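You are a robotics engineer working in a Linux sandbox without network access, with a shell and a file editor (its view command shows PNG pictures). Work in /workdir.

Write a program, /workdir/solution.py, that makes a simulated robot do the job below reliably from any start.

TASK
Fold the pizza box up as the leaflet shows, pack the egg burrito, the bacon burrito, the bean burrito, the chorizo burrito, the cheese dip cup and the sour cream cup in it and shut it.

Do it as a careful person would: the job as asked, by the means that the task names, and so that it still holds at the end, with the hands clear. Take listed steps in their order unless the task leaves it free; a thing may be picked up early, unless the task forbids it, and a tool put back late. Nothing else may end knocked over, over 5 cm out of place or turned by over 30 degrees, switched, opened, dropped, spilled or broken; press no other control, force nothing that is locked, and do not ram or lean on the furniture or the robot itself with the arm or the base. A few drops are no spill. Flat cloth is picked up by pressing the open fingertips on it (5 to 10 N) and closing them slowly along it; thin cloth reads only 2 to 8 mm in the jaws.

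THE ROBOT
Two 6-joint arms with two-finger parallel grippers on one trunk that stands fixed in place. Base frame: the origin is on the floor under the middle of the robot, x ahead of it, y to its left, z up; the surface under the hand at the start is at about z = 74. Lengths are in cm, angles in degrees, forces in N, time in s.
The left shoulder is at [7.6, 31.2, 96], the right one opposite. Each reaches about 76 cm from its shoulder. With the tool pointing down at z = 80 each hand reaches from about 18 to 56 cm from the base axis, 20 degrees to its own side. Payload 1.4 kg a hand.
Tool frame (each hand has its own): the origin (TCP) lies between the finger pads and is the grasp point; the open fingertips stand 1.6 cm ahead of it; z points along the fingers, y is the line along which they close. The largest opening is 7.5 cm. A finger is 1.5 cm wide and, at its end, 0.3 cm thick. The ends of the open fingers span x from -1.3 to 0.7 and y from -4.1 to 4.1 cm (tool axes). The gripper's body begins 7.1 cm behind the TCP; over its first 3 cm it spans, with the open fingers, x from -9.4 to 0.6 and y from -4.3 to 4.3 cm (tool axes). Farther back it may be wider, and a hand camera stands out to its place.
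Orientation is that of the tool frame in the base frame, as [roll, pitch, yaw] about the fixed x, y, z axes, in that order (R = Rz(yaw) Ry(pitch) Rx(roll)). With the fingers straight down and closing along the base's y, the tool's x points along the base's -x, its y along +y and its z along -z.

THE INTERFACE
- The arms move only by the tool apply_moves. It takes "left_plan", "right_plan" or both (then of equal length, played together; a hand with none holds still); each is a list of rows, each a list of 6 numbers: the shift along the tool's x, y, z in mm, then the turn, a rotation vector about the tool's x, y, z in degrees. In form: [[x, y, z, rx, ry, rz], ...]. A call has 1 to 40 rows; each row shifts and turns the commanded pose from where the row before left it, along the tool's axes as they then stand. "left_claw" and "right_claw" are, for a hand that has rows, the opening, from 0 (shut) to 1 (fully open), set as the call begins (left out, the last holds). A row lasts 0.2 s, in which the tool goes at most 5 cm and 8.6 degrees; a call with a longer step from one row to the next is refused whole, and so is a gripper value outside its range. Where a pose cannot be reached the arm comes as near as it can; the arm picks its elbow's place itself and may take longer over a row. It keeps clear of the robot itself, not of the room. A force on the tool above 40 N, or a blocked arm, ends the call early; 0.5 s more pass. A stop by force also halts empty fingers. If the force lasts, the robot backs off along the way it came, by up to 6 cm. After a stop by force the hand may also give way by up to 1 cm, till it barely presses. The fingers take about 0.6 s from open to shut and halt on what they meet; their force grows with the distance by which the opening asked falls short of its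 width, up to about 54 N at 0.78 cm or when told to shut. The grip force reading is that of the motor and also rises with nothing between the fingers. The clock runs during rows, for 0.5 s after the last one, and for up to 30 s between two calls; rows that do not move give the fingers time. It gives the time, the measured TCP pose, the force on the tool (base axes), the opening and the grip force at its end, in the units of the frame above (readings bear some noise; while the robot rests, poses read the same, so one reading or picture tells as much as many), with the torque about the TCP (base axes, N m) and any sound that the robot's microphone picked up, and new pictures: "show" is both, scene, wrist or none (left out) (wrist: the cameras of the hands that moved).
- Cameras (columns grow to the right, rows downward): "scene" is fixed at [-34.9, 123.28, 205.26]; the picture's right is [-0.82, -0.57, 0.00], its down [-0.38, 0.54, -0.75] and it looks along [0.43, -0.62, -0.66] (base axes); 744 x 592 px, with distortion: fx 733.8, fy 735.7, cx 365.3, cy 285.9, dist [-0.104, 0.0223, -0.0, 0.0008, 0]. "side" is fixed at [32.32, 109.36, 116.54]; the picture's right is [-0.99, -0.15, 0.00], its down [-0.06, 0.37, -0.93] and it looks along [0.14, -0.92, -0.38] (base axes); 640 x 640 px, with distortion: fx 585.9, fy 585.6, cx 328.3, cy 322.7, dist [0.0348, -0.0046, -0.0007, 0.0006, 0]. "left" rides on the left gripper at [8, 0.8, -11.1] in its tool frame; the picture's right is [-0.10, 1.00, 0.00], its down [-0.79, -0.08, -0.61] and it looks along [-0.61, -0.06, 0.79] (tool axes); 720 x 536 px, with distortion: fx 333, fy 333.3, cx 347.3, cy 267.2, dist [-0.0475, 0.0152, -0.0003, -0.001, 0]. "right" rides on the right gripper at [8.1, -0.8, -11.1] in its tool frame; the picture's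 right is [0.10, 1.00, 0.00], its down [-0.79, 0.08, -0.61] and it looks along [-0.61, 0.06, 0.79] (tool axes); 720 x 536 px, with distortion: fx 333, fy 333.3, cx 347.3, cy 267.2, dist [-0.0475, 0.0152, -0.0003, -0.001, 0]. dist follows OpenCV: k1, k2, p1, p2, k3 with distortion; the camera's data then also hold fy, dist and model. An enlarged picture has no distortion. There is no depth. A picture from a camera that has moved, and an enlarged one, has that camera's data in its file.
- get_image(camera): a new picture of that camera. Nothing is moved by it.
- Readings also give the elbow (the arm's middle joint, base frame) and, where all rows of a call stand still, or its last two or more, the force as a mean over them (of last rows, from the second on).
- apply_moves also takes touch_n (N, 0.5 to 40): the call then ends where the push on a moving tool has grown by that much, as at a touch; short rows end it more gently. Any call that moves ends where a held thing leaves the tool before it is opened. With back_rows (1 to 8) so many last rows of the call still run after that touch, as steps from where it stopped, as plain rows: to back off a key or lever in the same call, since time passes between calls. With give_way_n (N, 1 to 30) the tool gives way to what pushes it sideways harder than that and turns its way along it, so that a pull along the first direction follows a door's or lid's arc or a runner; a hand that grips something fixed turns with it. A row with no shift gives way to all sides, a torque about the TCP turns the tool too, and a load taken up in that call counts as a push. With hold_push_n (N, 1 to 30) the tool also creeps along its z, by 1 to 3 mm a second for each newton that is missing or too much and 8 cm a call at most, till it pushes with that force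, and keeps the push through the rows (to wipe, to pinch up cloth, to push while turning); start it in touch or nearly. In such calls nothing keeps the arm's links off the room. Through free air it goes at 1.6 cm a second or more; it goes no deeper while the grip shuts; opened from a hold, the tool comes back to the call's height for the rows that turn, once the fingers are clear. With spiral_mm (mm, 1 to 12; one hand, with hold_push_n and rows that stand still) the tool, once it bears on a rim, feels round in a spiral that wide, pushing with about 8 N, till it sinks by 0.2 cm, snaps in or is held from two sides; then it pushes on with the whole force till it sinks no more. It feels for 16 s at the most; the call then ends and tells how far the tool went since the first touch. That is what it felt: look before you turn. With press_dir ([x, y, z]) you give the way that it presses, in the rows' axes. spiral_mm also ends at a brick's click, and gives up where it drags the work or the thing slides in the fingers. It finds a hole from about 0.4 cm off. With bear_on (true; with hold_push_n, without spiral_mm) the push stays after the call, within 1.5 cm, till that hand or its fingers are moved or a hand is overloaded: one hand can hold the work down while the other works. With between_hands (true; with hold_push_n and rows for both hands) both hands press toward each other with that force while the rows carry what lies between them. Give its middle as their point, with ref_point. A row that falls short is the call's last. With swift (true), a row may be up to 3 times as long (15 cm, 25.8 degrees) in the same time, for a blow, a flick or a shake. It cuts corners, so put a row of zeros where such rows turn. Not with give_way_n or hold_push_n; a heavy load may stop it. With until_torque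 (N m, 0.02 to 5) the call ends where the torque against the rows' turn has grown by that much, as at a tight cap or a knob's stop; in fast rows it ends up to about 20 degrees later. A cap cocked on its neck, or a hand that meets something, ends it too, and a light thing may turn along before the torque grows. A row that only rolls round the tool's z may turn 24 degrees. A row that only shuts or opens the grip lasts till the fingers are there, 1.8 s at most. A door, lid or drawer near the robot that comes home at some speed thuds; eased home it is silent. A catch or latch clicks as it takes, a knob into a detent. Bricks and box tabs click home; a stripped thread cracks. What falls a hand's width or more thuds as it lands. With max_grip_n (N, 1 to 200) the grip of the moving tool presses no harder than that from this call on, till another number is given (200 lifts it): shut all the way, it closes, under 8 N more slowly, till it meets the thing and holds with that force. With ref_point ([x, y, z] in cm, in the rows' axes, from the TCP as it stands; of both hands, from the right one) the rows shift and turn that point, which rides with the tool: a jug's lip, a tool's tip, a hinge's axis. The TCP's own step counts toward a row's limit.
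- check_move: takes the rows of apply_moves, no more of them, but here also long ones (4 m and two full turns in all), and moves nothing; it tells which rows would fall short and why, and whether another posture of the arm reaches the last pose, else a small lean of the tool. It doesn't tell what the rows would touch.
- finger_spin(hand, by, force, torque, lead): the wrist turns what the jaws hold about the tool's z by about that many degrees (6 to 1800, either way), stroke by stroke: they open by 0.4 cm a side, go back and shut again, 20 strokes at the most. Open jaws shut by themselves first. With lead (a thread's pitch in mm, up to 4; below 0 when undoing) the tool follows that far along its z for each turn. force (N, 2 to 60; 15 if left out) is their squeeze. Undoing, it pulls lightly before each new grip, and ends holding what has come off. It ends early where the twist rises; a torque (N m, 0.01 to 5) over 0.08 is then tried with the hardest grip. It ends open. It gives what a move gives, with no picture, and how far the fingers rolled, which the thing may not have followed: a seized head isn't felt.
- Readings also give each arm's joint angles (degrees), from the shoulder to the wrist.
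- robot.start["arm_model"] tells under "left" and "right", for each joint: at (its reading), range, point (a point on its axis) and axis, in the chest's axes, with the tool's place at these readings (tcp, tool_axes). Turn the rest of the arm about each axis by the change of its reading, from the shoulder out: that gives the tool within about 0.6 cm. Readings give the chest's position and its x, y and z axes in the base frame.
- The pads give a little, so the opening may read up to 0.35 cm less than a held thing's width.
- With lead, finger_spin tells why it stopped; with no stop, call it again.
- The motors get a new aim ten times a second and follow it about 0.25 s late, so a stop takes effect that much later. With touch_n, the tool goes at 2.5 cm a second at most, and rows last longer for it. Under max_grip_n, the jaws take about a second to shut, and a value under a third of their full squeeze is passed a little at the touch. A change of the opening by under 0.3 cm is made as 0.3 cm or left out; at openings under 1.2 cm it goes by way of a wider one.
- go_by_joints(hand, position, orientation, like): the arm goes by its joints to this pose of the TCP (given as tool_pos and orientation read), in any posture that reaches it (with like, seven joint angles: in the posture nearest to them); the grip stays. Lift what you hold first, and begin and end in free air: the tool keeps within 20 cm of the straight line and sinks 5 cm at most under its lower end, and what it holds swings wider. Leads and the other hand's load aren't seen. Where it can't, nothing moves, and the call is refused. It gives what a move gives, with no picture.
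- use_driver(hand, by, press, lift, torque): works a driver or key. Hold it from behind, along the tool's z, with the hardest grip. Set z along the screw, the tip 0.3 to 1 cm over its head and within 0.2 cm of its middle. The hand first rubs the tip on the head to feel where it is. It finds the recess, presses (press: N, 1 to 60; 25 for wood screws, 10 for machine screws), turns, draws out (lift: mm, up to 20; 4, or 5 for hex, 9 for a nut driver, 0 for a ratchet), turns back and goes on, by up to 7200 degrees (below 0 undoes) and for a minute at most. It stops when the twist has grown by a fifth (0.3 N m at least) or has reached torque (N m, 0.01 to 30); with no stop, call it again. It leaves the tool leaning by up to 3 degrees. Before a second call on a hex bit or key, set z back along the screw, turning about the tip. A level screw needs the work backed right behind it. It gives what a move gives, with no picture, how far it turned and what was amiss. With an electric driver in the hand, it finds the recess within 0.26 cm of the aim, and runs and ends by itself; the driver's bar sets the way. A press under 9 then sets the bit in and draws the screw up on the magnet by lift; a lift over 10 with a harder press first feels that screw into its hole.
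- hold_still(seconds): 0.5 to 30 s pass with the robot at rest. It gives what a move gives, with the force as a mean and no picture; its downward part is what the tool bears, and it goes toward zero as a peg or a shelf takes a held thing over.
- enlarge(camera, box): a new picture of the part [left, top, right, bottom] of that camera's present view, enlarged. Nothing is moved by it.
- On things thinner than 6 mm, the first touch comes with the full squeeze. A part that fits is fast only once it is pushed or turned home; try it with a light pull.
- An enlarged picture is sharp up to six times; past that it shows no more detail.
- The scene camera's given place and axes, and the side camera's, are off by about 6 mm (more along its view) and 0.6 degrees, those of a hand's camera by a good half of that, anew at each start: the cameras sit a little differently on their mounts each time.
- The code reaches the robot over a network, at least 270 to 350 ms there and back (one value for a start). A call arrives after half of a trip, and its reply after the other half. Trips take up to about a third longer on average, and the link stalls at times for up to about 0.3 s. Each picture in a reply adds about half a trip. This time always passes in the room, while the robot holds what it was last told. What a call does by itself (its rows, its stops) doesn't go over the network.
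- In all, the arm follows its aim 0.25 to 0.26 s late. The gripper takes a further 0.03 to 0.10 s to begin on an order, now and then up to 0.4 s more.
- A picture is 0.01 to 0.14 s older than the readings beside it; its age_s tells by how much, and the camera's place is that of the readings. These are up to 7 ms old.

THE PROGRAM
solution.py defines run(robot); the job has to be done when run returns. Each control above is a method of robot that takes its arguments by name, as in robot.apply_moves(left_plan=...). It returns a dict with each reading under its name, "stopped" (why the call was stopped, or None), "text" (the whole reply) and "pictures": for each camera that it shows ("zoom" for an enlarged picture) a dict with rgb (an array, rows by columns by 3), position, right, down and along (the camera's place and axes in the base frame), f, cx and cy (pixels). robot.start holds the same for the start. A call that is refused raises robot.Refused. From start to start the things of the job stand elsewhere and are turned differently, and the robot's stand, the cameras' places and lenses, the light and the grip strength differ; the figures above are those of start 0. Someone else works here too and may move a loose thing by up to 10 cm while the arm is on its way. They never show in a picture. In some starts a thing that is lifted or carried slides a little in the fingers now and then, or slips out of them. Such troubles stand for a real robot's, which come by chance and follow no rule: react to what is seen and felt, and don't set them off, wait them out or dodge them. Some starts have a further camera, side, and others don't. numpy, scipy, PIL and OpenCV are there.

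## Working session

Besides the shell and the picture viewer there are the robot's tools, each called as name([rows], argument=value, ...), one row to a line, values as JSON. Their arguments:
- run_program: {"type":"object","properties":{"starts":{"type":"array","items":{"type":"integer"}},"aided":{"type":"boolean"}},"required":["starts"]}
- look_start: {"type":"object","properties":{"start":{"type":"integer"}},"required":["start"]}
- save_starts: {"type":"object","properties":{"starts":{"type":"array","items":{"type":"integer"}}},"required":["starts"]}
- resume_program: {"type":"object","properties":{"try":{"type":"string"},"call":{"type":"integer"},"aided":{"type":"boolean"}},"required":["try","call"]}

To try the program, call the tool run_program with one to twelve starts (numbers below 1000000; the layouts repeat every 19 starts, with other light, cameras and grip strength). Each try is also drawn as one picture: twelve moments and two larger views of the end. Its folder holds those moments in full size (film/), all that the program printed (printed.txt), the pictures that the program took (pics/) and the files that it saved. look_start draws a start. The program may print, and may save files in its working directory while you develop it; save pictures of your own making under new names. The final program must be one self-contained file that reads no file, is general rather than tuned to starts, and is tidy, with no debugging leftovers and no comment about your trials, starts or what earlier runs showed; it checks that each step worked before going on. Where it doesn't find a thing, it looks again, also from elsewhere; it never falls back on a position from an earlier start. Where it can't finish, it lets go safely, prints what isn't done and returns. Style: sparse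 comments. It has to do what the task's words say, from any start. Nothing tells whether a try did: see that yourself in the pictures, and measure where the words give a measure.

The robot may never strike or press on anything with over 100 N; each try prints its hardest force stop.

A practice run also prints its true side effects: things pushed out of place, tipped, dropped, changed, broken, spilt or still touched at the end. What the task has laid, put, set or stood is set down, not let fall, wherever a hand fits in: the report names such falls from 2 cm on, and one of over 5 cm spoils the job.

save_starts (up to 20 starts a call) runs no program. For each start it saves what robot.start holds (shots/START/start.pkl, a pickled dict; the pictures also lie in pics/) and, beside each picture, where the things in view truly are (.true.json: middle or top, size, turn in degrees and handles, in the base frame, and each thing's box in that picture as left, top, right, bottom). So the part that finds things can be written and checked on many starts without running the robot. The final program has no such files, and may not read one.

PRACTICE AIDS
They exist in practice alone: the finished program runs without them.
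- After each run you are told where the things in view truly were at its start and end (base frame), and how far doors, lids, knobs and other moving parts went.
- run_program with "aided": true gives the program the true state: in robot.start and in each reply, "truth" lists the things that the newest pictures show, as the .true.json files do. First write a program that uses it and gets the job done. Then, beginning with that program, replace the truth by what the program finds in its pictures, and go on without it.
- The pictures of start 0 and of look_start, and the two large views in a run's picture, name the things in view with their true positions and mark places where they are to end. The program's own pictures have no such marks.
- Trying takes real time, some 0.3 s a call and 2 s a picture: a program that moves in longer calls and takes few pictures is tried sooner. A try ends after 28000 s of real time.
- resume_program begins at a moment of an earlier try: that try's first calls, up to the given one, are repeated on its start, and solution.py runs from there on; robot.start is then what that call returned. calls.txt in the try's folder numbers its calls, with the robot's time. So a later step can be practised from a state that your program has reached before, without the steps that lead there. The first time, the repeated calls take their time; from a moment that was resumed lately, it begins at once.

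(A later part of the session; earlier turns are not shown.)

```bash
cd /workdir; cat dev/src/z_job.py; cat dev/src/8_lid.py
```

```text
# ---------------------------------------------------------------- the job

class Job(Packer):
    """The steps in their order, each tried again until it is seen to have worked."""

    def below(self, panels, angle):
        return [panel for panel in panels if self.angle(panel) < angle]

    def let_go(self):
        """Both hands off the work; one that the other is in the way of gets a second turn."""
        low = [arm for arm in sorted(self.arms, key=lambda one: -pos(one.pose)[2]) if pos(arm.pose)[2] < TABLE + 14]
        for arm in low * 2:
            with suppress(Failed):
                if arm in low:
                    self.lift_off(arm, 4.5 if .08 < arm.opening < 4.5 else None)
                    low.remove(arm)
        if self.place is not None:
            self.place = place_of(self.spot)
        for arm in self.arms:
            self.park(arm)

    def achieve(self, what, missing, step, panels=(), tries=4, needed=True):
        upset, before = False, None
        for attempt in range(tries + 1):
            try:
                if upset:
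                    self.let_go()
                    self.inspect(self.right, *panels)
                upset, lack = False, missing()
                self.misses, before = (self.misses + 1) * (lack == before), lack
                if not lack:
                    return
                if attempt < tries:
                    step()
            except Failed as trouble:
                print(f'{what}: {trouble}')
                upset = True
        self.misses = 0
        if needed:
            raise Failed(what)

    def go_to(self, spot):
        def best():
            return self.best_spot(near_spots(spot, (0, -2, 2, -4), (0, -3, 3), (0, 6, -6, 12)), lambda: 0)

        self.achieve('moving the box', lambda: norm((best() - self.spot) / [1, 1, 2]) > 2.5, lambda: self.shift_box(best()), needed=False)

    def square(self, what, panels, least, needed=True):
        self.achieve(what, lambda: self.below(panels, least), lambda: self.square_up(self.below(panels, least)), panels, 2 + 2 * needed, needed)

    def front_step(self):
        """What the front wall needs next."""
        front, fold = self.angle('front'), self.angle('top') + self.angle('inner')
        if front < 28:
            return self.pull_front if fold > 50 else self.front_wall
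        return self.lock_front if front < 78 or front + fold < 245 else None

    def fold_tray(self):
        self.achieve('clearing the table', self.in_the_way, self.clear_one, tries=12, needed=False)
        self.achieve('raising the side walls', lambda: self.below(SIDES, 50), self.side_wall, SIDES, 12)
        self.go_to(FLAT_SPOT)
        self.square('squaring the side walls', SIDES, 79, False)
        self.square('folding the front ears', FRONT_EARS, 66)
        self.achieve('locking the front wall', self.front_step, lambda: self.front_step()(), FRONT, 9)
        self.firm = SIDES + FRONT_EARS + FRONT
        for panel in self.firm:
            self.expect(panel, 90)

    def fold_lid(self):
        for ear in BACK_EARS:
            self.achieve(f'folding the {ear}', lambda: self.below([ear], 81), lambda: self.back_ear(ear), [ear])
        self.achieve('raising the back wall', lambda: self.slope < 11, self.raise_lid, ['back'])
        for panel in (*WINGS, 'flap'):
            self.achieve(f'folding the {panel}', lambda: self.below([panel], 30), lambda: self.lid_edge(panel), [panel])
        self.bring(near_spots(TRAY_SPOT, (0, -2, 2), (0, -3, 3), (0, 6, -6)), lambda held: 0)
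        self.let_go()
        self.achieve('squaring the wings', lambda: self.below(WINGS, 82), lambda: self.square_wings(self.below(WINGS, 82)), WINGS, 6, False)
        self.achieve('raising the back wall', lambda: self.slope < 9, self.raise_lid, ['back'])
        self.let_go()

    def fill(self):
        self.go_to(TRAY_SPOT)
        for name in SIZES:
            self.achieve(f'packing the {name}', lambda: name not in self.packed, lambda: self.pack(name), tries=6)

    def close(self):
        self.achieve('shutting the box', lambda: self.slope < 172, self.shut, ['lid'])

    def work(self):
        try:
            for stage in (self.explore, self.fold_tray, self.fold_lid, self.fill, self.close):
                stage()
        except (Failed, self.robot.Refused) as trouble:
            print(f'Not done: {trouble}, and what comes after it.')
        with suppress(Failed, self.robot.Refused):
            self.let_go()


def run(robot):
    Job(robot).work()
# ---------------------------------------------------------------- folding the lid


class Lid(Tray):
    """The leaflet's steps for the back wall, the lid, its wings and its flap."""

    @property
    def slope(self):
        return self.angle('back') + self.angle('lid')

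    def bring(self, spots, merit):
        """Take the front wall, unless it is held already, and bear down on it where merit(the holder's poses) is best."""
        holder = self.right
        if not .3 < holder.opening < 2:
            self.park(self.left)
            self.grip_wall(holder, self.wall_way(holder, ['front'], (2, 0, 4, -3), (), []))
        for _ in range(2):
            grip = inverse(self.box) @ holder.pose
            spot = self.best_spot(spots, lambda: min(1.5, merit([self.box @ grip]), 10 * self.own_room(holder, self.box @ grip, 1., [])[0]))
            self.carry(holder, spot, 8)
            self.inspect(self.left, *(('back',) if self.slope > 4 else BACK_EARS))
            if merit(None) > -20:
                break

    def squeeze_way(self, arm, ear, others=None):
        """The way of an open hand that runs along the side wall and takes the ear with it."""
        side = -1 if ear == BACK_EARS[0] else 1
        points = np.array([(side * (10.15 - inward), v, z) for inward, v, z in ((.5, 13.8, 9), (.5, 13.8, 2.7), (.5, 8.2, 2.7), (.3, 6.8, 2.7))])
        heading, lean = grid((-90, 90), range(-28, 29, 7))
        R = upright(heading) @ turn(V, lean)
        edges = spin(R[:, None], SHUT_FINGERS * [1, 0, 1] - TIP)
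        lead = np.where(edges[..., 2] < 2.8, edges[..., 1], 0).min(1)
        ways = self.box @ touch(points - lead[:, None, None] * V, R[:, None])
        best, score = self.choose(arm, ways, abs(lean) * .05, others=others, opening=7., skip=[ear, PANELS[ear][0]])
        return score, ways[best]

    def squeeze_ear(self, arm, ear):
        """Press a folded back ear nearly flat against its side wall, so that it springs back clear of the back wall."""
        way = self.viable(arm, self.squeeze_way(arm, ear))
        self.travel(arm, way[0], 7.)
        way = self.aim(arm, way)
        self.move(arm, way[1], 4)
        pushes = arm.pushing(way[2:4], self.box[:3, 1] * -2)
        self.move(arm, pushes[0], 8)
        self.move(arm, pushes[1], 4, 4.5)
        self.move(arm, way[3], 6, 1.2)
        self.move(arm, way[[3, 2, 1]], (3, 2, 4), 7.)
        self.move(arm, way[0], 3)
        self.expect(ear, 88)

    def back_ear(self, ear):
        arm = self.left
        spots = np.vstack([self.spot, near_spots(FLAT_SPOT, (0, -2.5, 2.5), (0, 4, -4, 7), (0, 8, -8))])
        self.bring(spots, lambda held: min(way(arm, ear, held)[0] for way in (self.pinch_way, self.squeeze_way)))
        if self.angle(ear) < 60:
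            self.pinch_fold(arm, ear)
        self.squeeze_ear(arm, ear)
        self.inspect(arm, ear)

    def lid_way(self, slopes, radius):
        """Ways of a shut hand that pushes the lid from behind, while the lid stands at these slopes."""
        slopes = np.array(slopes, float)
        angles = np.tile(self.angles, (len(slopes), 1))
        angles[:, NAMES.index('back')] = np.minimum(slopes * .85, 90)
        angles[:, NAMES.index('lid')] = slopes - angles[:, NAMES.index('back')]
        frames = self.box @ panel_frames(angles)[:, NAMES.index('lid')]
        u, swing, roll, least = grid((0, -4, 4), range(-45, 46, 15), range(0, 360, 15), (25, 35, 45))
        drop = np.clip(slopes - 90, least[:, None], 55)
        R = rot(self.box) @ turn(UP, swing[:, None]) @ turn(U, drop - 90) @ turn(UP, roll[:, None]) @ DOWN
        ways = touch(at(frames, u[:, None, None] * U + np.multiply.outer(radius, V) - UP * .5), R)
        return ways, abs(swing) * .015 + abs(u) * .1 + least * .02 + 2 * abs(R[:, 0, 2, 0]), frames[:, :3, 2]

    def raise_way(self, arm):
        ways, cost, normals = self.lid_way(np.linspace(12, 95, 7), 22.5 if self.angle('flap') < 20 else 18.3)
        ways = np.concatenate([pose(self.box[:3, 1] * 7 + UP) @ ways[:, :1], ways], 1)
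        best, score = self.choose(arm, ways, cost, others=[], skip=LID)
        return score, ways[best], normals

    def raise_lid(self):
        """Tip the box to get a finger under the lid, and stand the back wall up with it."""
        arm, holder = self.left, self.right
        self.bring(near_spots(TRAY_SPOT, (0, -2.5, 2.5), (0, -3, 3), (0, 8)), lambda held: self.raise_way(arm)[0])
        *plan, normals = self.raise_way(arm)
        way, grip = self.viable(arm, plan), holder.pose
        tilted = self.box @ pose(V * -10.8, turn(U, 16 - min(self.slope, 8))) @ pose(V * 10.8) @ inverse(self.box) @ grip
        self.travel(arm, way[0], 0)
        self.move(holder, [grip, blend(grip, tilted, .5), tilted], 4)
        self.move(arm, way[1], 6)
        self.move(holder, [blend(grip, tilted, .5), grip, holder.pushing(grip, -UP * 8)], 4)
        self.move(arm, arm.pushing(way[2:], normals[1:]), 3)
        self.move(arm, way[-2::-1], 2)
        self.expect('back', 18)
        self.expect('lid', 2)
        self.inspect(arm, 'back')

    def lid_edge(self, panel):
        """Crease a wing or the flap while the other hand holds the front wall."""
        arm = self.left
        self.bring(near_spots(TRAY_SPOT, (0, -3, 3), (0, -4), (0, -4, 4, -8, 8, -12, 12)), lambda held: self.pinch_way(arm, panel, held)[0])
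        self.pinch_fold(arm, panel)
        self.inspect(arm, panel)

    def rocked(self, degrees):
        """The box's place once the tray has tipped back about its rear crease."""
        tipped = self.box @ pose(V * 10.66, turn(U, -degrees)) @ pose(V * -10.66)
        return np.array([*pos(tipped), self.place[3] - degrees, *self.place[4:]])

    def lid_press_way(self, holder, wings):
        """The way of a shut hand that presses the lid flat on the table, clear of the hand at the wings."""
        place = self.place
        frames = np.array([box_pose(self.rocked(self.slope * share)) for share in np.linspace(0, 1, 5)])
        frames = frames @ panel_frames(self.angles)[NAMES.index('lid')]
        self.place = self.rocked(self.slope)
        sweeps = [self.sweep_way(self.other(holder), wing, []) for wing in wings]
        R, lean = stances((0, 12, 24, 36, 45))
        u, s = grid((0, -2, 2), (9, 6, 3))
        spots = at(frames, np.column_stack([u, s, u * 0 + .2])[:, None])
        spots = np.concatenate([spots[:, :1] + UP * 4, spots], 1)
        ways = touch(spots[:, None], R[:, None]).reshape(-1, 6, 4, 4)
        best, score = self.choose(holder, ways[:, [0, -1]], (lean * .02 + (9 - s[:, None]) * .2).ravel(), np.outer([0, -22], UP),
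                                  others=[T for sweep in sweeps for T in sweep[1][1::3]], skip=['lid'])
        self.place = place
        return min(score, *(sweep[0] for sweep in sweeps)), ways[best]

    def square_wings(self, wings):
        arm, holder = self.left, self.right
        if self.lid_press_way(holder, wings)[0] < -2:
            wings = wings[:1]
        self.arrange(lambda: self.lid_press_way(holder, wings)[0], near_spots(TRAY_SPOT, (0, -2, 2, -4), (0, 3), (0, 6, -6, 12)))
        way = self.viable(holder, self.lid_press_way(holder, wings))
        self.park(arm)
        self.travel(holder, way[0], 0)
        self.move(holder, [*way[1:], holder.pushing(way[-1], -UP * 22)], 3)
        self.place = self.rocked(self.slope)
        for wing in wings:
            self.overfold(arm, wing)
        self.park(arm)
        self.move(holder, way[::-1], 2)
        self.place = place_of(self.rocked(self.place[3])[[0, 1, 5]])
        self.park(holder)
        self.inspect(arm, 'back', *WINGS)

    def tuck_way(self):
        """Ways of a shut hand whose flat side pushes the flap's edge in behind the front wall."""
        u, swing, lean = grid((0, 3, -3, 5, -5), (0, -12, 12), range(-30, 31, 10))
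        R = rot(self.box) @ turn(V, lean) @ upright(90 + swing)
        points = u[:, None, None] * U + [(0, -17, 12), (0, -14, 8.4), (0, -12.3, 7.9), (0, -11.2, 7.3), (0, -10.1, 7.), (0, -9.3, 6.9)]
        return touch(at(self.box, points), R[:, None], (.55, 0, 1.6)), abs(u) * .1 + abs(swing) * .05 + abs(lean) * .03

    def tuck_flap(self, arm, way):
        """Push the flap in; a finger that the front wall stops comes again higher up."""
        inward = self.box[:3, 1]
        for higher in (0, .7, 1.4):
            self.settle(arm, pose(UP * higher) @ way[1])
            self.move(arm, arm.pushing(pose(UP * higher) @ way[2:], np.outer((.5, 2, 3.5, 5), inward)), 5)
            if (pos(way[-1]) - pos(arm.pose)) @ inward < .2:
                return

    def shut(self):
        """Swing the lid over with one hand, tuck the flap in with the other, and press the lid and the front wall home."""
        arm, tucker = self.left, self.right
        self.park(arm)
        self.inspect(tucker)
        slopes = np.array([22, 35, 50, 70, 90, 110, 130, 150, 158, 170, 180.])
        slopes = np.r_[max(self.slope - 7 - self.slope / 10, 4), np.maximum(slopes, min(self.slope, 150))]
        radii = np.interp(slopes, (22, 50, 90, 130, 150), (18.3, 17.5, 15, 11, 10))
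        tucks, cost = self.tuck_way()
        tuck = tucks[self.pick_way(tucker, tucks, cost, skip=NAMES, others=[])]
        ways, cost, normals = self.lid_way(slopes, radii)
        ways = np.concatenate([pose(self.box[:3, 1] * 6 + UP * 2) @ ways[:, :1], ways], 1)
        apart = self.own_room(arm, ways[:, -3:], 0, [tuck[-1]])[0].min(1)
        way = ways[self.pick_way(arm, ways, cost - np.minimum(apart, 1) * 3, others=[], skip=LID)]
        loaded = arm.pushing(way[1:], normals * (22 / radii)[:, None])
        self.park(tucker)
        self.travel(arm, way[0], 0)
        self.move(arm, way[1], 6)
        self.move(arm, loaded[1:9], 3)
        self.expect('back', 90)
        self.expect('lid', 60)
        self.travel(tucker, tuck[0], 0)
        self.move(arm, loaded[9], 3)
        self.tuck_flap(tucker, tuck)
        self.move(arm, arm.pushing(way[[11, 11, 12]], normals[[10, 10, 11]] * np.array([[6], [9], [9]])), 6)
        self.move(tucker, pose(UP * .8 - self.box[:3, 1] * .3) @ tuck[-2], 3)
        self.move(arm, arm.pushing(way[-1], normals[-1] * 15), 4)
        rim = pose(self.box[:3, 1] * 1.1 - UP * 1.2) @ tuck[-2]
        self.settle(tucker, pose(UP * 1.2) @ rim)
        self.move(tucker, tucker.pushing(np.array([rim] * 3), np.outer((-8, -24, 0), UP)), 5)
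        self.move(tucker, tuck[0], 3)
        self.lift_off(arm)
        self.expect('lid', 90)
        self.expect('flap', 90)
        self.park(arm)
        self.inspect(tucker, 'lid', 'flap')
```

```bash
cd /workdir; cat dev/src/6_hands.py; cat dev/src/4_cell.py
```

```text
# ---------------------------------------------------------------- handling card

# Points along the edges of the two shut fingers.
SHUT_FINGERS = np.array([(x, side * (.3 + .3 * back), 1.6 - back) for back in np.arange(0, 6, .5)
                         for x in (.55, -1. - .25 * back - .07 * back ** 2) for side in (-1, 1)])
# Where the fingers push on a panel, how far they overfold it, and with how many newtons at most.
SWEEPS = {'near side': ((-3, 4.3), 158, 13), 'far side': ((3, 4.3), 158, 13),
          'near wing': ((13.5, 3.1), 165, 16), 'far wing': ((-13.5, 3.1), 165, 16)}
# Where a panel may be pinched, from which slants and cants, and the angles between which it is turned.
PINCHES = {'near wing': ([(17.2, 2.7)], (-90, -75, -60, -45, -30), (0, -12, 12), 45, 105),
           'far wing': ([(-17.2, 2.7)], (90, 75, 60, 45, 30), (0, -12, 12), 45, 105),
           'flap': ([(0, 2.5), (-4, 2.5), (4, 2.5)], (0, -20, 20, -40, 40), (0, -12, 12), 0, 105),
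           **{ear: ([(3.4 * side, 3.9)], np.array([-90, -82, -98, -74, -106]) * side, (0,), -45, 148)
              for ear, side in zip(EARS, (1, -1, -1, 1))}}


def at_rest(angle):
    """Where a crease springs back to from this angle."""
    return .62 * angle - 10


class Hands(Eyes):
    """Ways of holding, shifting and creasing the card."""

    def frames_of(self, panel, angles):
        states = np.tile(self.angles, (len(angles), 1))
        states[:, NAMES.index(panel)] = angles
        return self.box @ panel_frames(states)[:, NAMES.index(panel)]

    def press_way(self, arm, alongs, newtons, avoid=(), blocks=()):
        """The way of a shut hand that holds the card down, clear of the other hand's poses; earlier places are preferred."""
        R, lean = stances()
        v, u = grid(alongs, (0, -4, 4))
        spots = at(self.box, np.column_stack([u, v, u * 0 + .3]))
        ways = touch(spots[:, None, None] + np.outer([7, 0], UP), R[:, None]).reshape(-1, 2, 4, 4)
        cost = lean * .02 + abs(v - alongs[0])[:, None] * .25
        best, score = self.choose(arm, ways, cost.ravel(), np.outer([0, -newtons], UP), others=avoid, free=2, blocks=blocks)
        return score, ways[best]

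    def press(self, arm, plan, newtons):
        way = self.viable(arm, plan)
        self.travel(arm, way[0], 0)
        self.move(arm, [pose(UP * 1.2) @ way[1], pose(UP * -.5) @ way[1], arm.pushing(way[1], -UP * newtons)], (1, 4, 7))
        return way[1]

    def lift_off(self, arm, opening=None, height=6.):
        """Stop pushing, let go and back away upward."""
        here = arm.pose
        self.move(arm, here, 3)
        if opening is not None:
            self.set_grip(arm, opening)
        outward = turn(UP, arm.bearing(pos(here))) @ V
        lean = np.arange(0, 31, 5.)
        ways = pose(pos(here) + UP * height * np.array([[.5], [1]]), turn(-outward, np.outer(lean, [.5, 1])) @ rot(here))
        room = self.own_room(arm, ways, arm.opening, None)[0].min(1)
        self.move(arm, ways[(np.minimum(room, .5) - lean * .01).argmax()])

    def wall_way(self, arm, walls, alongs, moves=(), others=None):
        """The way of a hand that pinches one of the standing walls from above and can follow the moves."""
        spots = [(self.frames_of(wall, [self.angle(wall)])[0], along * (1 if wall == 'near side' else -1))
                 for wall in walls for along in alongs]
        which, sign, lean = grid(range(len(spots)), (90, -90), range(-42, 43, 7))
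        point = np.array([at(frame, np.array([along, 3.5, 0])) for frame, along in spots])[which.astype(int)]
        heading = np.array([yaw_of(frame) for frame, _ in spots])[which.astype(int)]
        grips = pose(point, upright(heading + 90 + sign) @ turn(V, lean))
        ways = np.array([pose(UP * 6), np.eye(4), *moves]) @ grips[:, None]
        best, score = self.choose(arm, ways, abs(lean) * .02 + which % len(alongs) * .1, -UP * 8,
                                  others=others, opening=4., skip=[*walls, *FRONT[1:]])
        return score, ways[best]

    def grip_wall(self, arm, plan):
        way = self.viable(arm, plan)
        self.travel(arm, way[0], 4.)
        grip = self.aim(arm, way)[1]
        self.move(arm, grip, 4)
        self.move(arm, grip, 6, 0, 25)
        if arm.opening < .08:
            raise Failed('the fingers missed the wall')
        return grip

    def box_room(self, spots):
        """How far the card keeps from the leaflet and the loose things at these spots."""
        points = at(flat(*np.transpose(spots))[:, None], at(panel_frames(self.angles)[EDGE_PANEL], EDGE_POINT)[::3])
        return min(block_gap(points, 0, block).min() for block in [self.leaflet, *self.item_blocks()])

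    def best_spot(self, spots, merit):
        """The spot for the box where merit() is highest; earlier spots are preferred."""
        place, here, scores = self.place, self.spot, []
        least = min(.5, self.box_room([here]) - .3)
        for i, spot in enumerate(spots):
            self.place = place_of(spot)
            room = self.box_room([spot])
            clear = room > least and self.box_room(np.linspace(here, spot, 5)) > least
            footing = min(room, 3) * .5 + min(self.inland(spot) - 9, 0)
            scores.append(merit() + footing - i * .02 if clear else room - 999)
        self.place = place
        return spots[int(np.argmax(scores))]

    def carry(self, arm, spot, newtons=0):
        """Move the box, held by a wall, to the spot and bear down on it."""
        grips = flat(*np.linspace(self.spot, spot, 4).T) @ inverse(self.box) @ arm.pose
        self.move(arm, [*(pose(UP * .3) @ grips), arm.pushing(grips[-1], -UP * newtons)], speed=1.5, swing=2.)
        self.place = place_of(spot)

    def drag(self, shift):
        """Slide the card over the table under the fingertips."""
        plans = {arm: self.press_way(arm, (4, 0, 9, 20), 10) for arm in self.arms}
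        arm = max(self.arms, key=lambda a: min(plans[a][0], self.own_room(a, pose(shift) @ plans[a][1][1], 0, [])[0]))
        self.park(self.other(arm))
        start = self.press(arm, plans[arm], 10)
        self.move(arm, arm.pushing(pose(shift) @ start, unit(shift) * 4.3 - UP * 10), speed=.8)
        self.place[:2] += pos(arm.pose)[:2] - pos(start)[:2]
        self.lift_off(arm)
        self.inspect(arm)

    def shift_box(self, spot):
        """Take the box by a standing wall and move it to the spot; with no wall to take, drag it."""
        if norm((spot - self.spot) / [1, 1, 2]) < 1.2:
            return
        walls = [wall for wall in ('front', *SIDES) if self.angle(wall) > (80 if wall == 'front' else 55)]
        moves = flat(*np.linspace(self.spot, spot, 3)[1:].T) @ inverse(self.box)
        plans = {arm: self.wall_way(arm, walls, (0, 5, -5), moves, []) if walls else (-99, None) for arm in self.arms}
        arm = max(self.arms, key=lambda a: plans[a][0])
        if plans[arm][0] < -20:
            return self.drag((spot - self.spot) * [1, 1, 0])
        self.park(self.other(arm))
        self.grip_wall(arm, plans[arm])
        self.carry(arm, spot)
        self.lift_off(arm, 4.)
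        self.inspect(arm)

    def arrange(self, merit, spots):
        """Shift the box to one of the spots if the next step has too little room where it is."""
        if merit() < -2 or self.misses % 3 == 2:
            self.shift_box(self.best_spot(spots, merit))

    def against(self, panel, angles, spot, R):
        """Poses (by stance, then by angle) in which the shut fingers lie against the panel's outer face."""
        frames = self.frames_of(panel, angles)
        local = np.swapaxes(rot(frames), -1, -2) @ R[:, None]
        points = (SHUT_FINGERS - TIP) @ np.swapaxes(local, -1, -2) + [*spot, 0]
        outline = OUTLINES[NAMES.index(panel)]
        side, offset = np.roll(outline, -1, 0) - outline, points[..., None, :2] - outline
        over = (side[:, 0] * offset[..., 1] - side[:, 1] * offset[..., 0] > 0).all(-1)
        depth = np.where(over, points[..., 2], 0).max(-1) + CARD
        return frames @ touch(np.array([*spot, 0]) - UP * depth[..., None], local), frames[:, :3, 2]

    def sweep_way(self, arm, panel, others=None):
        """The way of a shut hand that comes down behind the panel and overfolds it, and the panel's normals."""
        spot, last, most = SWEEPS[panel]
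        R, lean = stances((0, 10, 20, 30, 40), 15)
        facing = R[:, :, 0] @ self.frames_of(panel, [90])[0, :3, 2]
        cost = lean * .02 - facing + 3 * abs(R[:, :, 2] @ self.box[:3, 1] + .4 * arm.side)
        ways, normals = self.against(panel, np.linspace(max(self.angle(panel), 55), last, 10), spot, R)
        ways[:, :2, 2, 3] += np.maximum(TABLE + 1.5 - at(ways[:, :2], TIP)[..., 2], 0)
        entry = pose(unit(normals[0] * [1, 1, 0]) * -1.6 + np.outer([4.5, 0], UP))
        ways = np.concatenate([entry @ ways[:, :1], ways], 1)
        forces = np.vstack([np.zeros((2, 3)), normals * np.array([1, 1.5, 2, 2.5, 3, 3.5, 4.5, 6, 9, 13])[:, None]])
        best, score = self.choose(arm, ways, cost, forces, others=others, skip=[panel])
        return score, ways[best], normals

    def overfold(self, arm, panel):
        """Push the panel far past upright, harder wherever the hand lags, so that it springs back to upright."""
        *plan, normals = self.sweep_way(arm, panel)
        way = self.viable(arm, plan)
        self.travel(arm, way[0], 0)
        way = self.aim(arm, way, PANELS[panel][0])
        self.settle(arm, way[1])
        step, astray, newtons, most = 0, np.zeros(3), 1., SWEEPS[panel][2]
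        for _ in range(24):
            self.move(arm, arm.within(arm.pushing(pose(astray) @ way[step + 2], normals[step] * newtons)), 2)
            miss = at(way[step + 2], TIP) - at(arm.pose, TIP)
            lag = miss @ normals[step]
            astray = np.clip(astray + .5 * (miss - lag * normals[step]), -1.5, 1.5)
            if lag < (.2 if step == 9 else .8) or newtons >= most:
                if step == 9:
                    break
                step += 1
            newtons = np.clip(newtons + min(lag * 1.5, 2), 0, most)
        self.move(arm, way[[-4, -6, -8]], 2)
        self.lift_off(arm, height=7.)
        self.expect(panel, 87)

    def pinch_way(self, arm, panel, others=None):
        """The way of a hand that takes the panel by its faces and turns it: in, round, back and out."""
        spots, slants, cants, first, top = PINCHES[panel]
        first = max(first, self.angle(panel))
        which, slant, sign, cant = grid(range(len(spots)), slants, (90, -90), cants)
        R = turn(UP, slant) @ turn(U, 90 + cant) @ turn(UP, sign + 90)
        grips = touch(np.array([(*spot, 0) for spot in spots])[which.astype(int)], R, TIP * .6)
        angles = np.linspace(first, top, 7)
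        ways = self.frames_of(panel, [first, first, *angles[1:], at_rest(top), at_rest(top)]) @ grips[:, None]
        lying = self.frames_of(panel, [self.angle(panel)] * 2) @ grips[:, None]
        ways[:, :2] = touch(at(lying, TIP * .6), rot(ways[:, :2]), TIP * .6)
        ways[:, [0, -1]] = ways[:, [0, -1]] @ pose(UP * -5)
        best, score = self.choose(arm, ways, abs(slant - slants[0]) * .02 + abs(cant) * .05 + which * .1,
                                  others=others, opening=1., skip=[panel], free=6)
        return score, ways[best]

    def pinch_fold(self, arm, panel):
        way = self.viable(arm, self.pinch_way(arm, panel))
        self.travel(arm, way[0], 6.3 if panel in WINGS else 4.5)
        way = self.aim(arm, way, PANELS[panel][0])
        self.move(arm, way[1], 4)
        self.move(arm, way[1], 6, 0, 20 if panel in EARS else 40)
        if arm.opening < .08:
            self.set_grip(arm, 4.)
            self.move(arm, way[0], 3)
            if panel in EARS:
                # An ear that stands over card shows no outline, so it may be farther in than it looks.
                self.expect(panel, 62 if self.angle(panel) < 45 else 20)
            raise Failed(f'the fingers missed the {panel}')
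        self.expect(panel, at_rest(PINCHES[panel][-1]))
        self.move(arm, way[2:-2], 2)
        self.move(arm, [*way[-4:-6:-1], way[-2]])
        self.set_grip(arm, 2.5)
        self.move(arm, way[-1], 3)


class Astride:
    """An open hand set across a crease. Points are in the crease's frame (along, outward, up) and place one fingertip."""

    def __init__(self, arm, crease, sign, lean, outer=False):
        self.arm, self.crease, self.sign, self.lean = arm, crease, sign, lean
        self.R = turn(UP, 90 - 90 * sign) @ DOWN @ turn(V, lean)
        self.corner, self.side = -.3 - .7 * np.sign(lean), sign if outer else -sign

    def finger(self, width, share=1.):
        return np.stack(np.broadcast_arrays(self.corner, self.side * width / 2 * share, 1.6), -1)

    def pose(self, point, width, roll):
        return self.crease @ touch(point, turn(U, roll) @ self.R, self.finger(width))

    def loaded(self, point, width, roll, down, inward=0., share=1.):
        force = rot(self.crease) @ (0, -inward, -down)
        return self.arm.pushing(self.pose(point, width, roll), force, self.finger(width, share))

    def point(self, like=None):
        """Where the fingertip is, at the height of an earlier point if one is given."""
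        point = at(inverse(self.crease) @ self.arm.pose, self.finger(self.arm.opening))
        return point if like is None else np.array([*point[:2], like[2]])
# ---------------------------------------------------------------- moving about

class Cell:
    """The robot, what is known of the things before it, and safe moves among them."""

    def __init__(self, robot):
        self.robot = robot
        self.left, self.right = self.arms = Arm('left'), Arm('right')
        self.place, self.angles = None, np.zeros(len(NAMES))
        self.items, self.leaflet, self.bare, self.firm, self.packed = {}, None, None, (), []
        self.edge, self.clicks, self.misses = (0., 0.), 0, 0
        self.random = np.random.default_rng(0)
        self.note(robot.start)
        for arm in self.arms:
            self.take_over(arm)

    @property
    def box(self):
        return box_pose(self.place)

    @property
    def spot(self):
        return self.place[[0, 1, 5]]

    def other(self, arm):
        return self.right if arm is self.left else self.left

    def angle(self, panel):
        return self.angles[NAMES.index(panel)]

    def expect(self, panel, angle):
        self.angles[NAMES.index(panel)] = angle

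    def frame(self, panel):
        return self.box @ panel_frames(self.angles)[NAMES.index(panel)]

    def inland(self, points):
        """How far points lie beyond the table's near edge."""
        return points[..., 0] - np.polyval(self.edge, points[..., 1])

    def note(self, reply):
        self.clicks += reply['text'].count('click')
        for arm in self.arms:
            turned = Rotation.from_euler('xyz', reply[arm.name + '_orientation'], degrees=True)
            arm.reading = pose(reply[arm.name + '_tool_pos'], turned.as_matrix())
            arm.opening, arm.grip = reply[arm.name + '_gripper_width'], reply[arm.name + '_gripper_force']
            arm.twist = rot(arm.reading).T @ reply[arm.name + '_wrist_torque']

    def take_over(self, arm):
        """Make the commanded pose a known one."""
        arm.aim = arm.sent = arm.reading
        arm.trail, arm.astray = np.zeros(6), False
        orientation = Rotation.from_matrix(rot(arm.aim)).as_euler('xyz', degrees=True)
        try:
            self.note(self.robot.go_by_joints(hand=arm.name, position=pos(arm.aim).tolist(), orientation=orientation.tolist(),
                                              like=np.insert(arm.joints(arm.aim)[0], 2, 0).tolist()))
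        except self.robot.Refused:
            pass

    def move(self, arm, way, rows=None, opening=None, squeeze=None, speed=3., swing=6.5):
        """Lead the tool through the poses. Tells whether it came through without a stop."""
        way = arm.as_read(np.reshape(way, (-1, 4, 4)))
        aims, last = [], arm.aim
        for goal, least in zip(way, np.broadcast_to(rows or 1, len(way))):
            count = max(least, math.ceil(norm(pos(goal) - pos(last)) / speed),
                        math.ceil(norm(rotvec(rot(last).T @ rot(goal))) / swing))
            aims += list(blend(last, goal, np.arange(1, count + 1) / count))
            last = goal
        options = {} if squeeze is None else {'max_grip_n': squeeze}
        if opening is not None:
            options[arm.name + '_claw'] = float(np.clip(opening / 7.5, 0, 1))
        while aims:
            reply = self.play(arm, aims[:40], options)
            if not reply['stopped']:
                aims = aims[40:]
            elif 'held thing left' in reply['stopped'] and arm.load is None:
                aims = aims[int(re.search(r'row (\d+)', reply['stopped']).group(1)):] or aims[-1:]
            else:
                return False
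        return True

    def play(self, arm, aims, options):
        plan, passed = [], []
        for aim in aims:
            passed.append((arm.aim, arm.sent))
            before, q = arm.joints(np.array([arm.aim, aim]))[0]
            arm.trail = np.clip(arm.trail + np.clip((q - before) / .3, -1, 1), -1, 1)
            goal = arm.links(np.clip(q + arm.trail * FRICTION, LOWEST + .5, HIGHEST - .5))[-1]
            step = inverse(arm.sent) @ goal
            shift, swing = pos(step), rotvec(rot(step))
            share = min(1, 4.9 / max(norm(shift), 1e-6), 8.5 / max(norm(swing), 1e-6))
            plan.append([round(float(x), 4) for x in (*(shift * share * 10), *(swing * share))])
            arm.aim, arm.sent = aim, arm.sent @ pose(shift * share, turn(swing * share, 1.))
        holding = norm(pos(self.other(arm).aim) - pos(self.other(arm).reading)) > 2
        reply = self.robot.apply_moves(**{arm.name + '_plan': plan}, **options)
        self.note(reply)
        if 'now the measured one' in reply['text']:
            for each in self.arms:
                each.aim = each.sent = each.reading
                each.trail, each.astray = np.zeros(6), True
            if holding:
                raise Failed('a stop made both hands give way')
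        elif short := re.search(r'out of reach.*?row (\d+)', reply['text']):
            (arm.aim, arm.sent), arm.astray = passed[int(short.group(1)) - 1], True
            if norm(pos(aims[-1]) - pos(arm.aim)) > .3:
                raise Failed(f'the {arm.name} hand could not reach its aim')
        return reply

    def set_grip(self, arm, opening, squeeze=200, rows=4):
        return self.move(arm, arm.goal, rows, opening, squeeze)

    def settle(self, arm, goal, within=.2):
        """Bring the free tool onto the pose."""
        self.move(arm, goal)
        for _ in range(3):
            miss = pos(goal) - pos(arm.pose)
            if norm(miss) < within or norm(pos(arm.goal) - pos(goal)) > 1:
                break
            self.move(arm, pose(miss * .6) @ arm.goal, 2)

    # ---- clearance

    def panel_blocks(self, skip=(), angles=None):
        if self.place is None:
            return []
        frames = self.box @ panel_frames(self.angles if angles is None else angles)
        return [(frame @ pose((*(outline.max(0) + outline.min(0)) / 2, 0)), np.array([*np.ptp(outline, axis=0) / 2, CARD]))
                for name, frame, outline in zip(NAMES, frames, OUTLINES) if name not in skip]

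    def item_blocks(self, skip=()):
        return [(flat(*spot, TABLE + SIZES[name][2] / 2), SIZES[name] / 2)
                for name, spot in self.items.items() if name not in skip]

    def own_room(self, arm, way, opening, others):
        """The room left to the joints' limits, the crossbar and the other arm."""
        q, slack = arm.joints(way)
        middles, radii = arm.balls(q, opening)
        room = np.minimum((slack - 2) / 3, block_gap(middles, radii, CROSSBAR))
        for block in (CROSSBAR, MAST):
            room = np.minimum(room, block_gap(*arm.balls(q - arm.offsets, opening), block) - .8)
        room = np.minimum(room, (norm((middles - arm.base)[..., :HAND_BALLS, :2]) - radii[:HAND_BALLS]).min(-1) - 11)
        room = np.minimum(room, room * 4)
        if others is None:
            others = [self.other(arm).pose, self.other(arm).goal]
        for T in others:
            other = self.other(arm)
            room = np.minimum(room, ball_gap(middles, radii, *other.balls(other.joints(T)[0], 5.)) - 2.2)
        return room, middles, radii

    def room(self, arm, way, opening=0., skip=(), free=FINGER_BALLS, others=None, blocks=()):
        """The least clearance at each pose, in cm. The first so many balls of the fingers may touch card."""
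        room, middles, radii = self.own_room(arm, way, opening, others)
        room = np.minimum(room, (middles[..., TIP_BALLS:, 2] - radii[TIP_BALLS:]).min(-1) - TABLE + 1)
        for block in [*self.item_blocks(skip), *blocks]:
            room = np.minimum(room, block_gap(middles, radii, block) - .4)
        if self.leaflet is not None:
            room = np.minimum(room, block_gap(middles, radii * 1.3, self.leaflet) - .4)
        for block in self.panel_blocks(skip):
            room = np.minimum(room, block_gap(middles[..., free:, :], radii[free:], block) + .3 * (free > 0))
        return room

    def choose(self, arm, ways, cost, force=None, spot=TIP, others=None, **options):
        """The best of the ways (by stance, then by step) and its score, which is below -20 if it is barred."""
        room = self.room(arm, ways, others=others, **options).min(1)
        if force is not None:
            loaded = self.own_room(arm, arm.pushing(ways, force, spot), options.get('opening', 0.), others)[0]
            room = np.minimum(room, loaded.min(1) + .5)
            cost = cost + 15 * (1 - borne(arm.give(ways, force, spot)[1]).min(1))
        score = np.minimum(room, 2.5) - cost + np.where(room < 0, room * 10 - 30, 0)
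        # A step that has failed is tried in a somewhat different stance.
        best = (score + np.random.default_rng(self.misses).random(len(score)) * min(self.misses, 3) * .3).argmax()
        return int(best), score[best]

    def pick_way(self, arm, ways, cost, force=None, **options):
        best, score = self.choose(arm, ways, cost, force, **options)
        return self.viable(arm, (score, best))

    @staticmethod
    def viable(arm, plan):
        score, way = plan
        if score < -42:
            raise Failed(f'the {arm.name} hand has no room')
        return way

    def travel(self, arm, goal, opening=None):
        """Go through free air to the pose, round whatever is in the way."""
        if norm(pos(arm.aim) - pos(arm.reading)) > 2.5:
            self.move(arm, arm.pose, 4)
        if arm.astray:
            self.take_over(arm)
        if opening is not None and opening < arm.opening - 1 and self.room(arm, goal, arm.opening, free=0) < 1:
            self.set_grip(arm, opening)
        start, end = arm.joints(np.array([arm.goal, goal]))[0]
        wide = max(arm.opening, opening or 0)
        shares = np.linspace(0, 1, 9)[:, None]
        for scatter in (0, 8, 16, 28, 40):
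            count = 120 if scatter else 1
            noise = self.random.normal(size=(count, 2, 6)) * [1, .7, .7, 1, .8, .8] * scatter
            noise += self.random.normal(size=(count, 1, 6)) * scatter * .7 + np.array([0, -.5, -.3, 0, 0, 0]) * scatter
            vias = start + (end - start) * np.array([[.25], [.75]]) + noise
            knots = np.concatenate([np.tile(start, (count, 1, 1)), vias, np.tile(end, (count, 1, 1))], 1)
            q = (knots[:, :-1, None] + (knots[:, 1:] - knots[:, :-1])[:, :, None] * shares).reshape(count, -1, 6)
            way = arm.links(np.clip(q, LOWEST + arm.offsets, HIGHEST + arm.offsets))[-1]
            room = np.minimum(self.room(arm, way, wide, free=0), pos(way)[..., 2] - TABLE - 2)
            # Close to either end, the way need not be roomier than that end is.
            need = np.minimum(room[:, :1] - .3 + .35 * norm(pos(way) - pos(way[:, :1])),
                              room[:, -1:] - .3 + .35 * norm(pos(way) - pos(way[:, -1:])))
            short = np.maximum(np.minimum(need, 1.8) - room, 0).max(1)
            best = (short * 100 + norm(np.diff(pos(way), axis=1)).sum(1) + .1 * norm(np.diff(q, axis=1)).sum(1)).argmin()
            if short[best] < .02 * scatter + .01:
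                break
        else:
            raise Failed(f'no free way for the {arm.name} hand')
        knots, way = np.clip(knots[best], LOWEST + arm.offsets + 1, HIGHEST + arm.offsets - 1), []
        for a, b in zip(knots, knots[1:]):
            ends = arm.links(np.array([a, b]))[-1]
            count = math.ceil(max(abs(b - a).max() / 5, norm(pos(ends[1]) - pos(ends[0])) / 2.6, .1))
            way += list(arm.links(a + (b - a) * np.arange(1, count + 1)[:, None] / count)[-1])
        if not self.move(arm, way, opening=opening,
                         squeeze=None if opening is None else 200, speed=4., swing=7.5):
            raise Failed(f'the {arm.name} hand was stopped on its way')

    def park(self, arm):
        """Out to the arm's own side, clear of the work."""
        if pos(arm.pose)[1] * arm.side > 38 and pos(arm.pose)[2] > 94:
            return
        x, y, z = grid((26, 30), (40, 46, 52), (96, 102))
        spots = np.column_stack([x, y * arm.side, z])
        ways = pose(spots, upright(arm.bearing(spots) + 180))[:, None]
        self.travel(arm, ways[self.choose(arm, ways, abs(y - 46) * .02, opening=7.5, free=0)[0], 0])
```

```bash
cd /workdir; dev/lg 082 0:2000 'STEP|LOOK|AIM|PRINT|TXT|STOP|GAVE|roll_over|lock_front' 'xxxx' | cut -c1-220 | head -90; cat /tmp/r.py
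```

```text
import glob,re,sys
for d in sorted(glob.glob('/workdir/runs/0[5-9]*_start*')):
    if d.split('/')[-1][:3]<sys.argv[1]: continue
    try: L=open(d+'/log.txt').read().split('\n')
    except: continue
    out=[]
    for i,l in enumerate(L):
        if 'roll_over' in l and re.match(r'#\d+ roll_over',l):
            w=float(re.search(r'w=([\d.]+)',l).group(1))
            if 4<w<5:
                z=re.search(r'tip=\[([^\]]*)\]',l).group(1).split(); F=re.search(r'F=\[([^\]]*)\]',l).group(1).split()
                an=re.findall(r'(front|top|inner)=(\d+)',l)
                out.append(f"v{z[1]} z{z[2]} F{F[2]} "+'/'.join(a for _,a in an))
        if 'click' in l and 'TXT' in l: out.append('click'*l.count('click'))
        if l.startswith('STEP locking'): out.append('|')
    if out: print(d.split('/')[-1],'; '.join(out))
```

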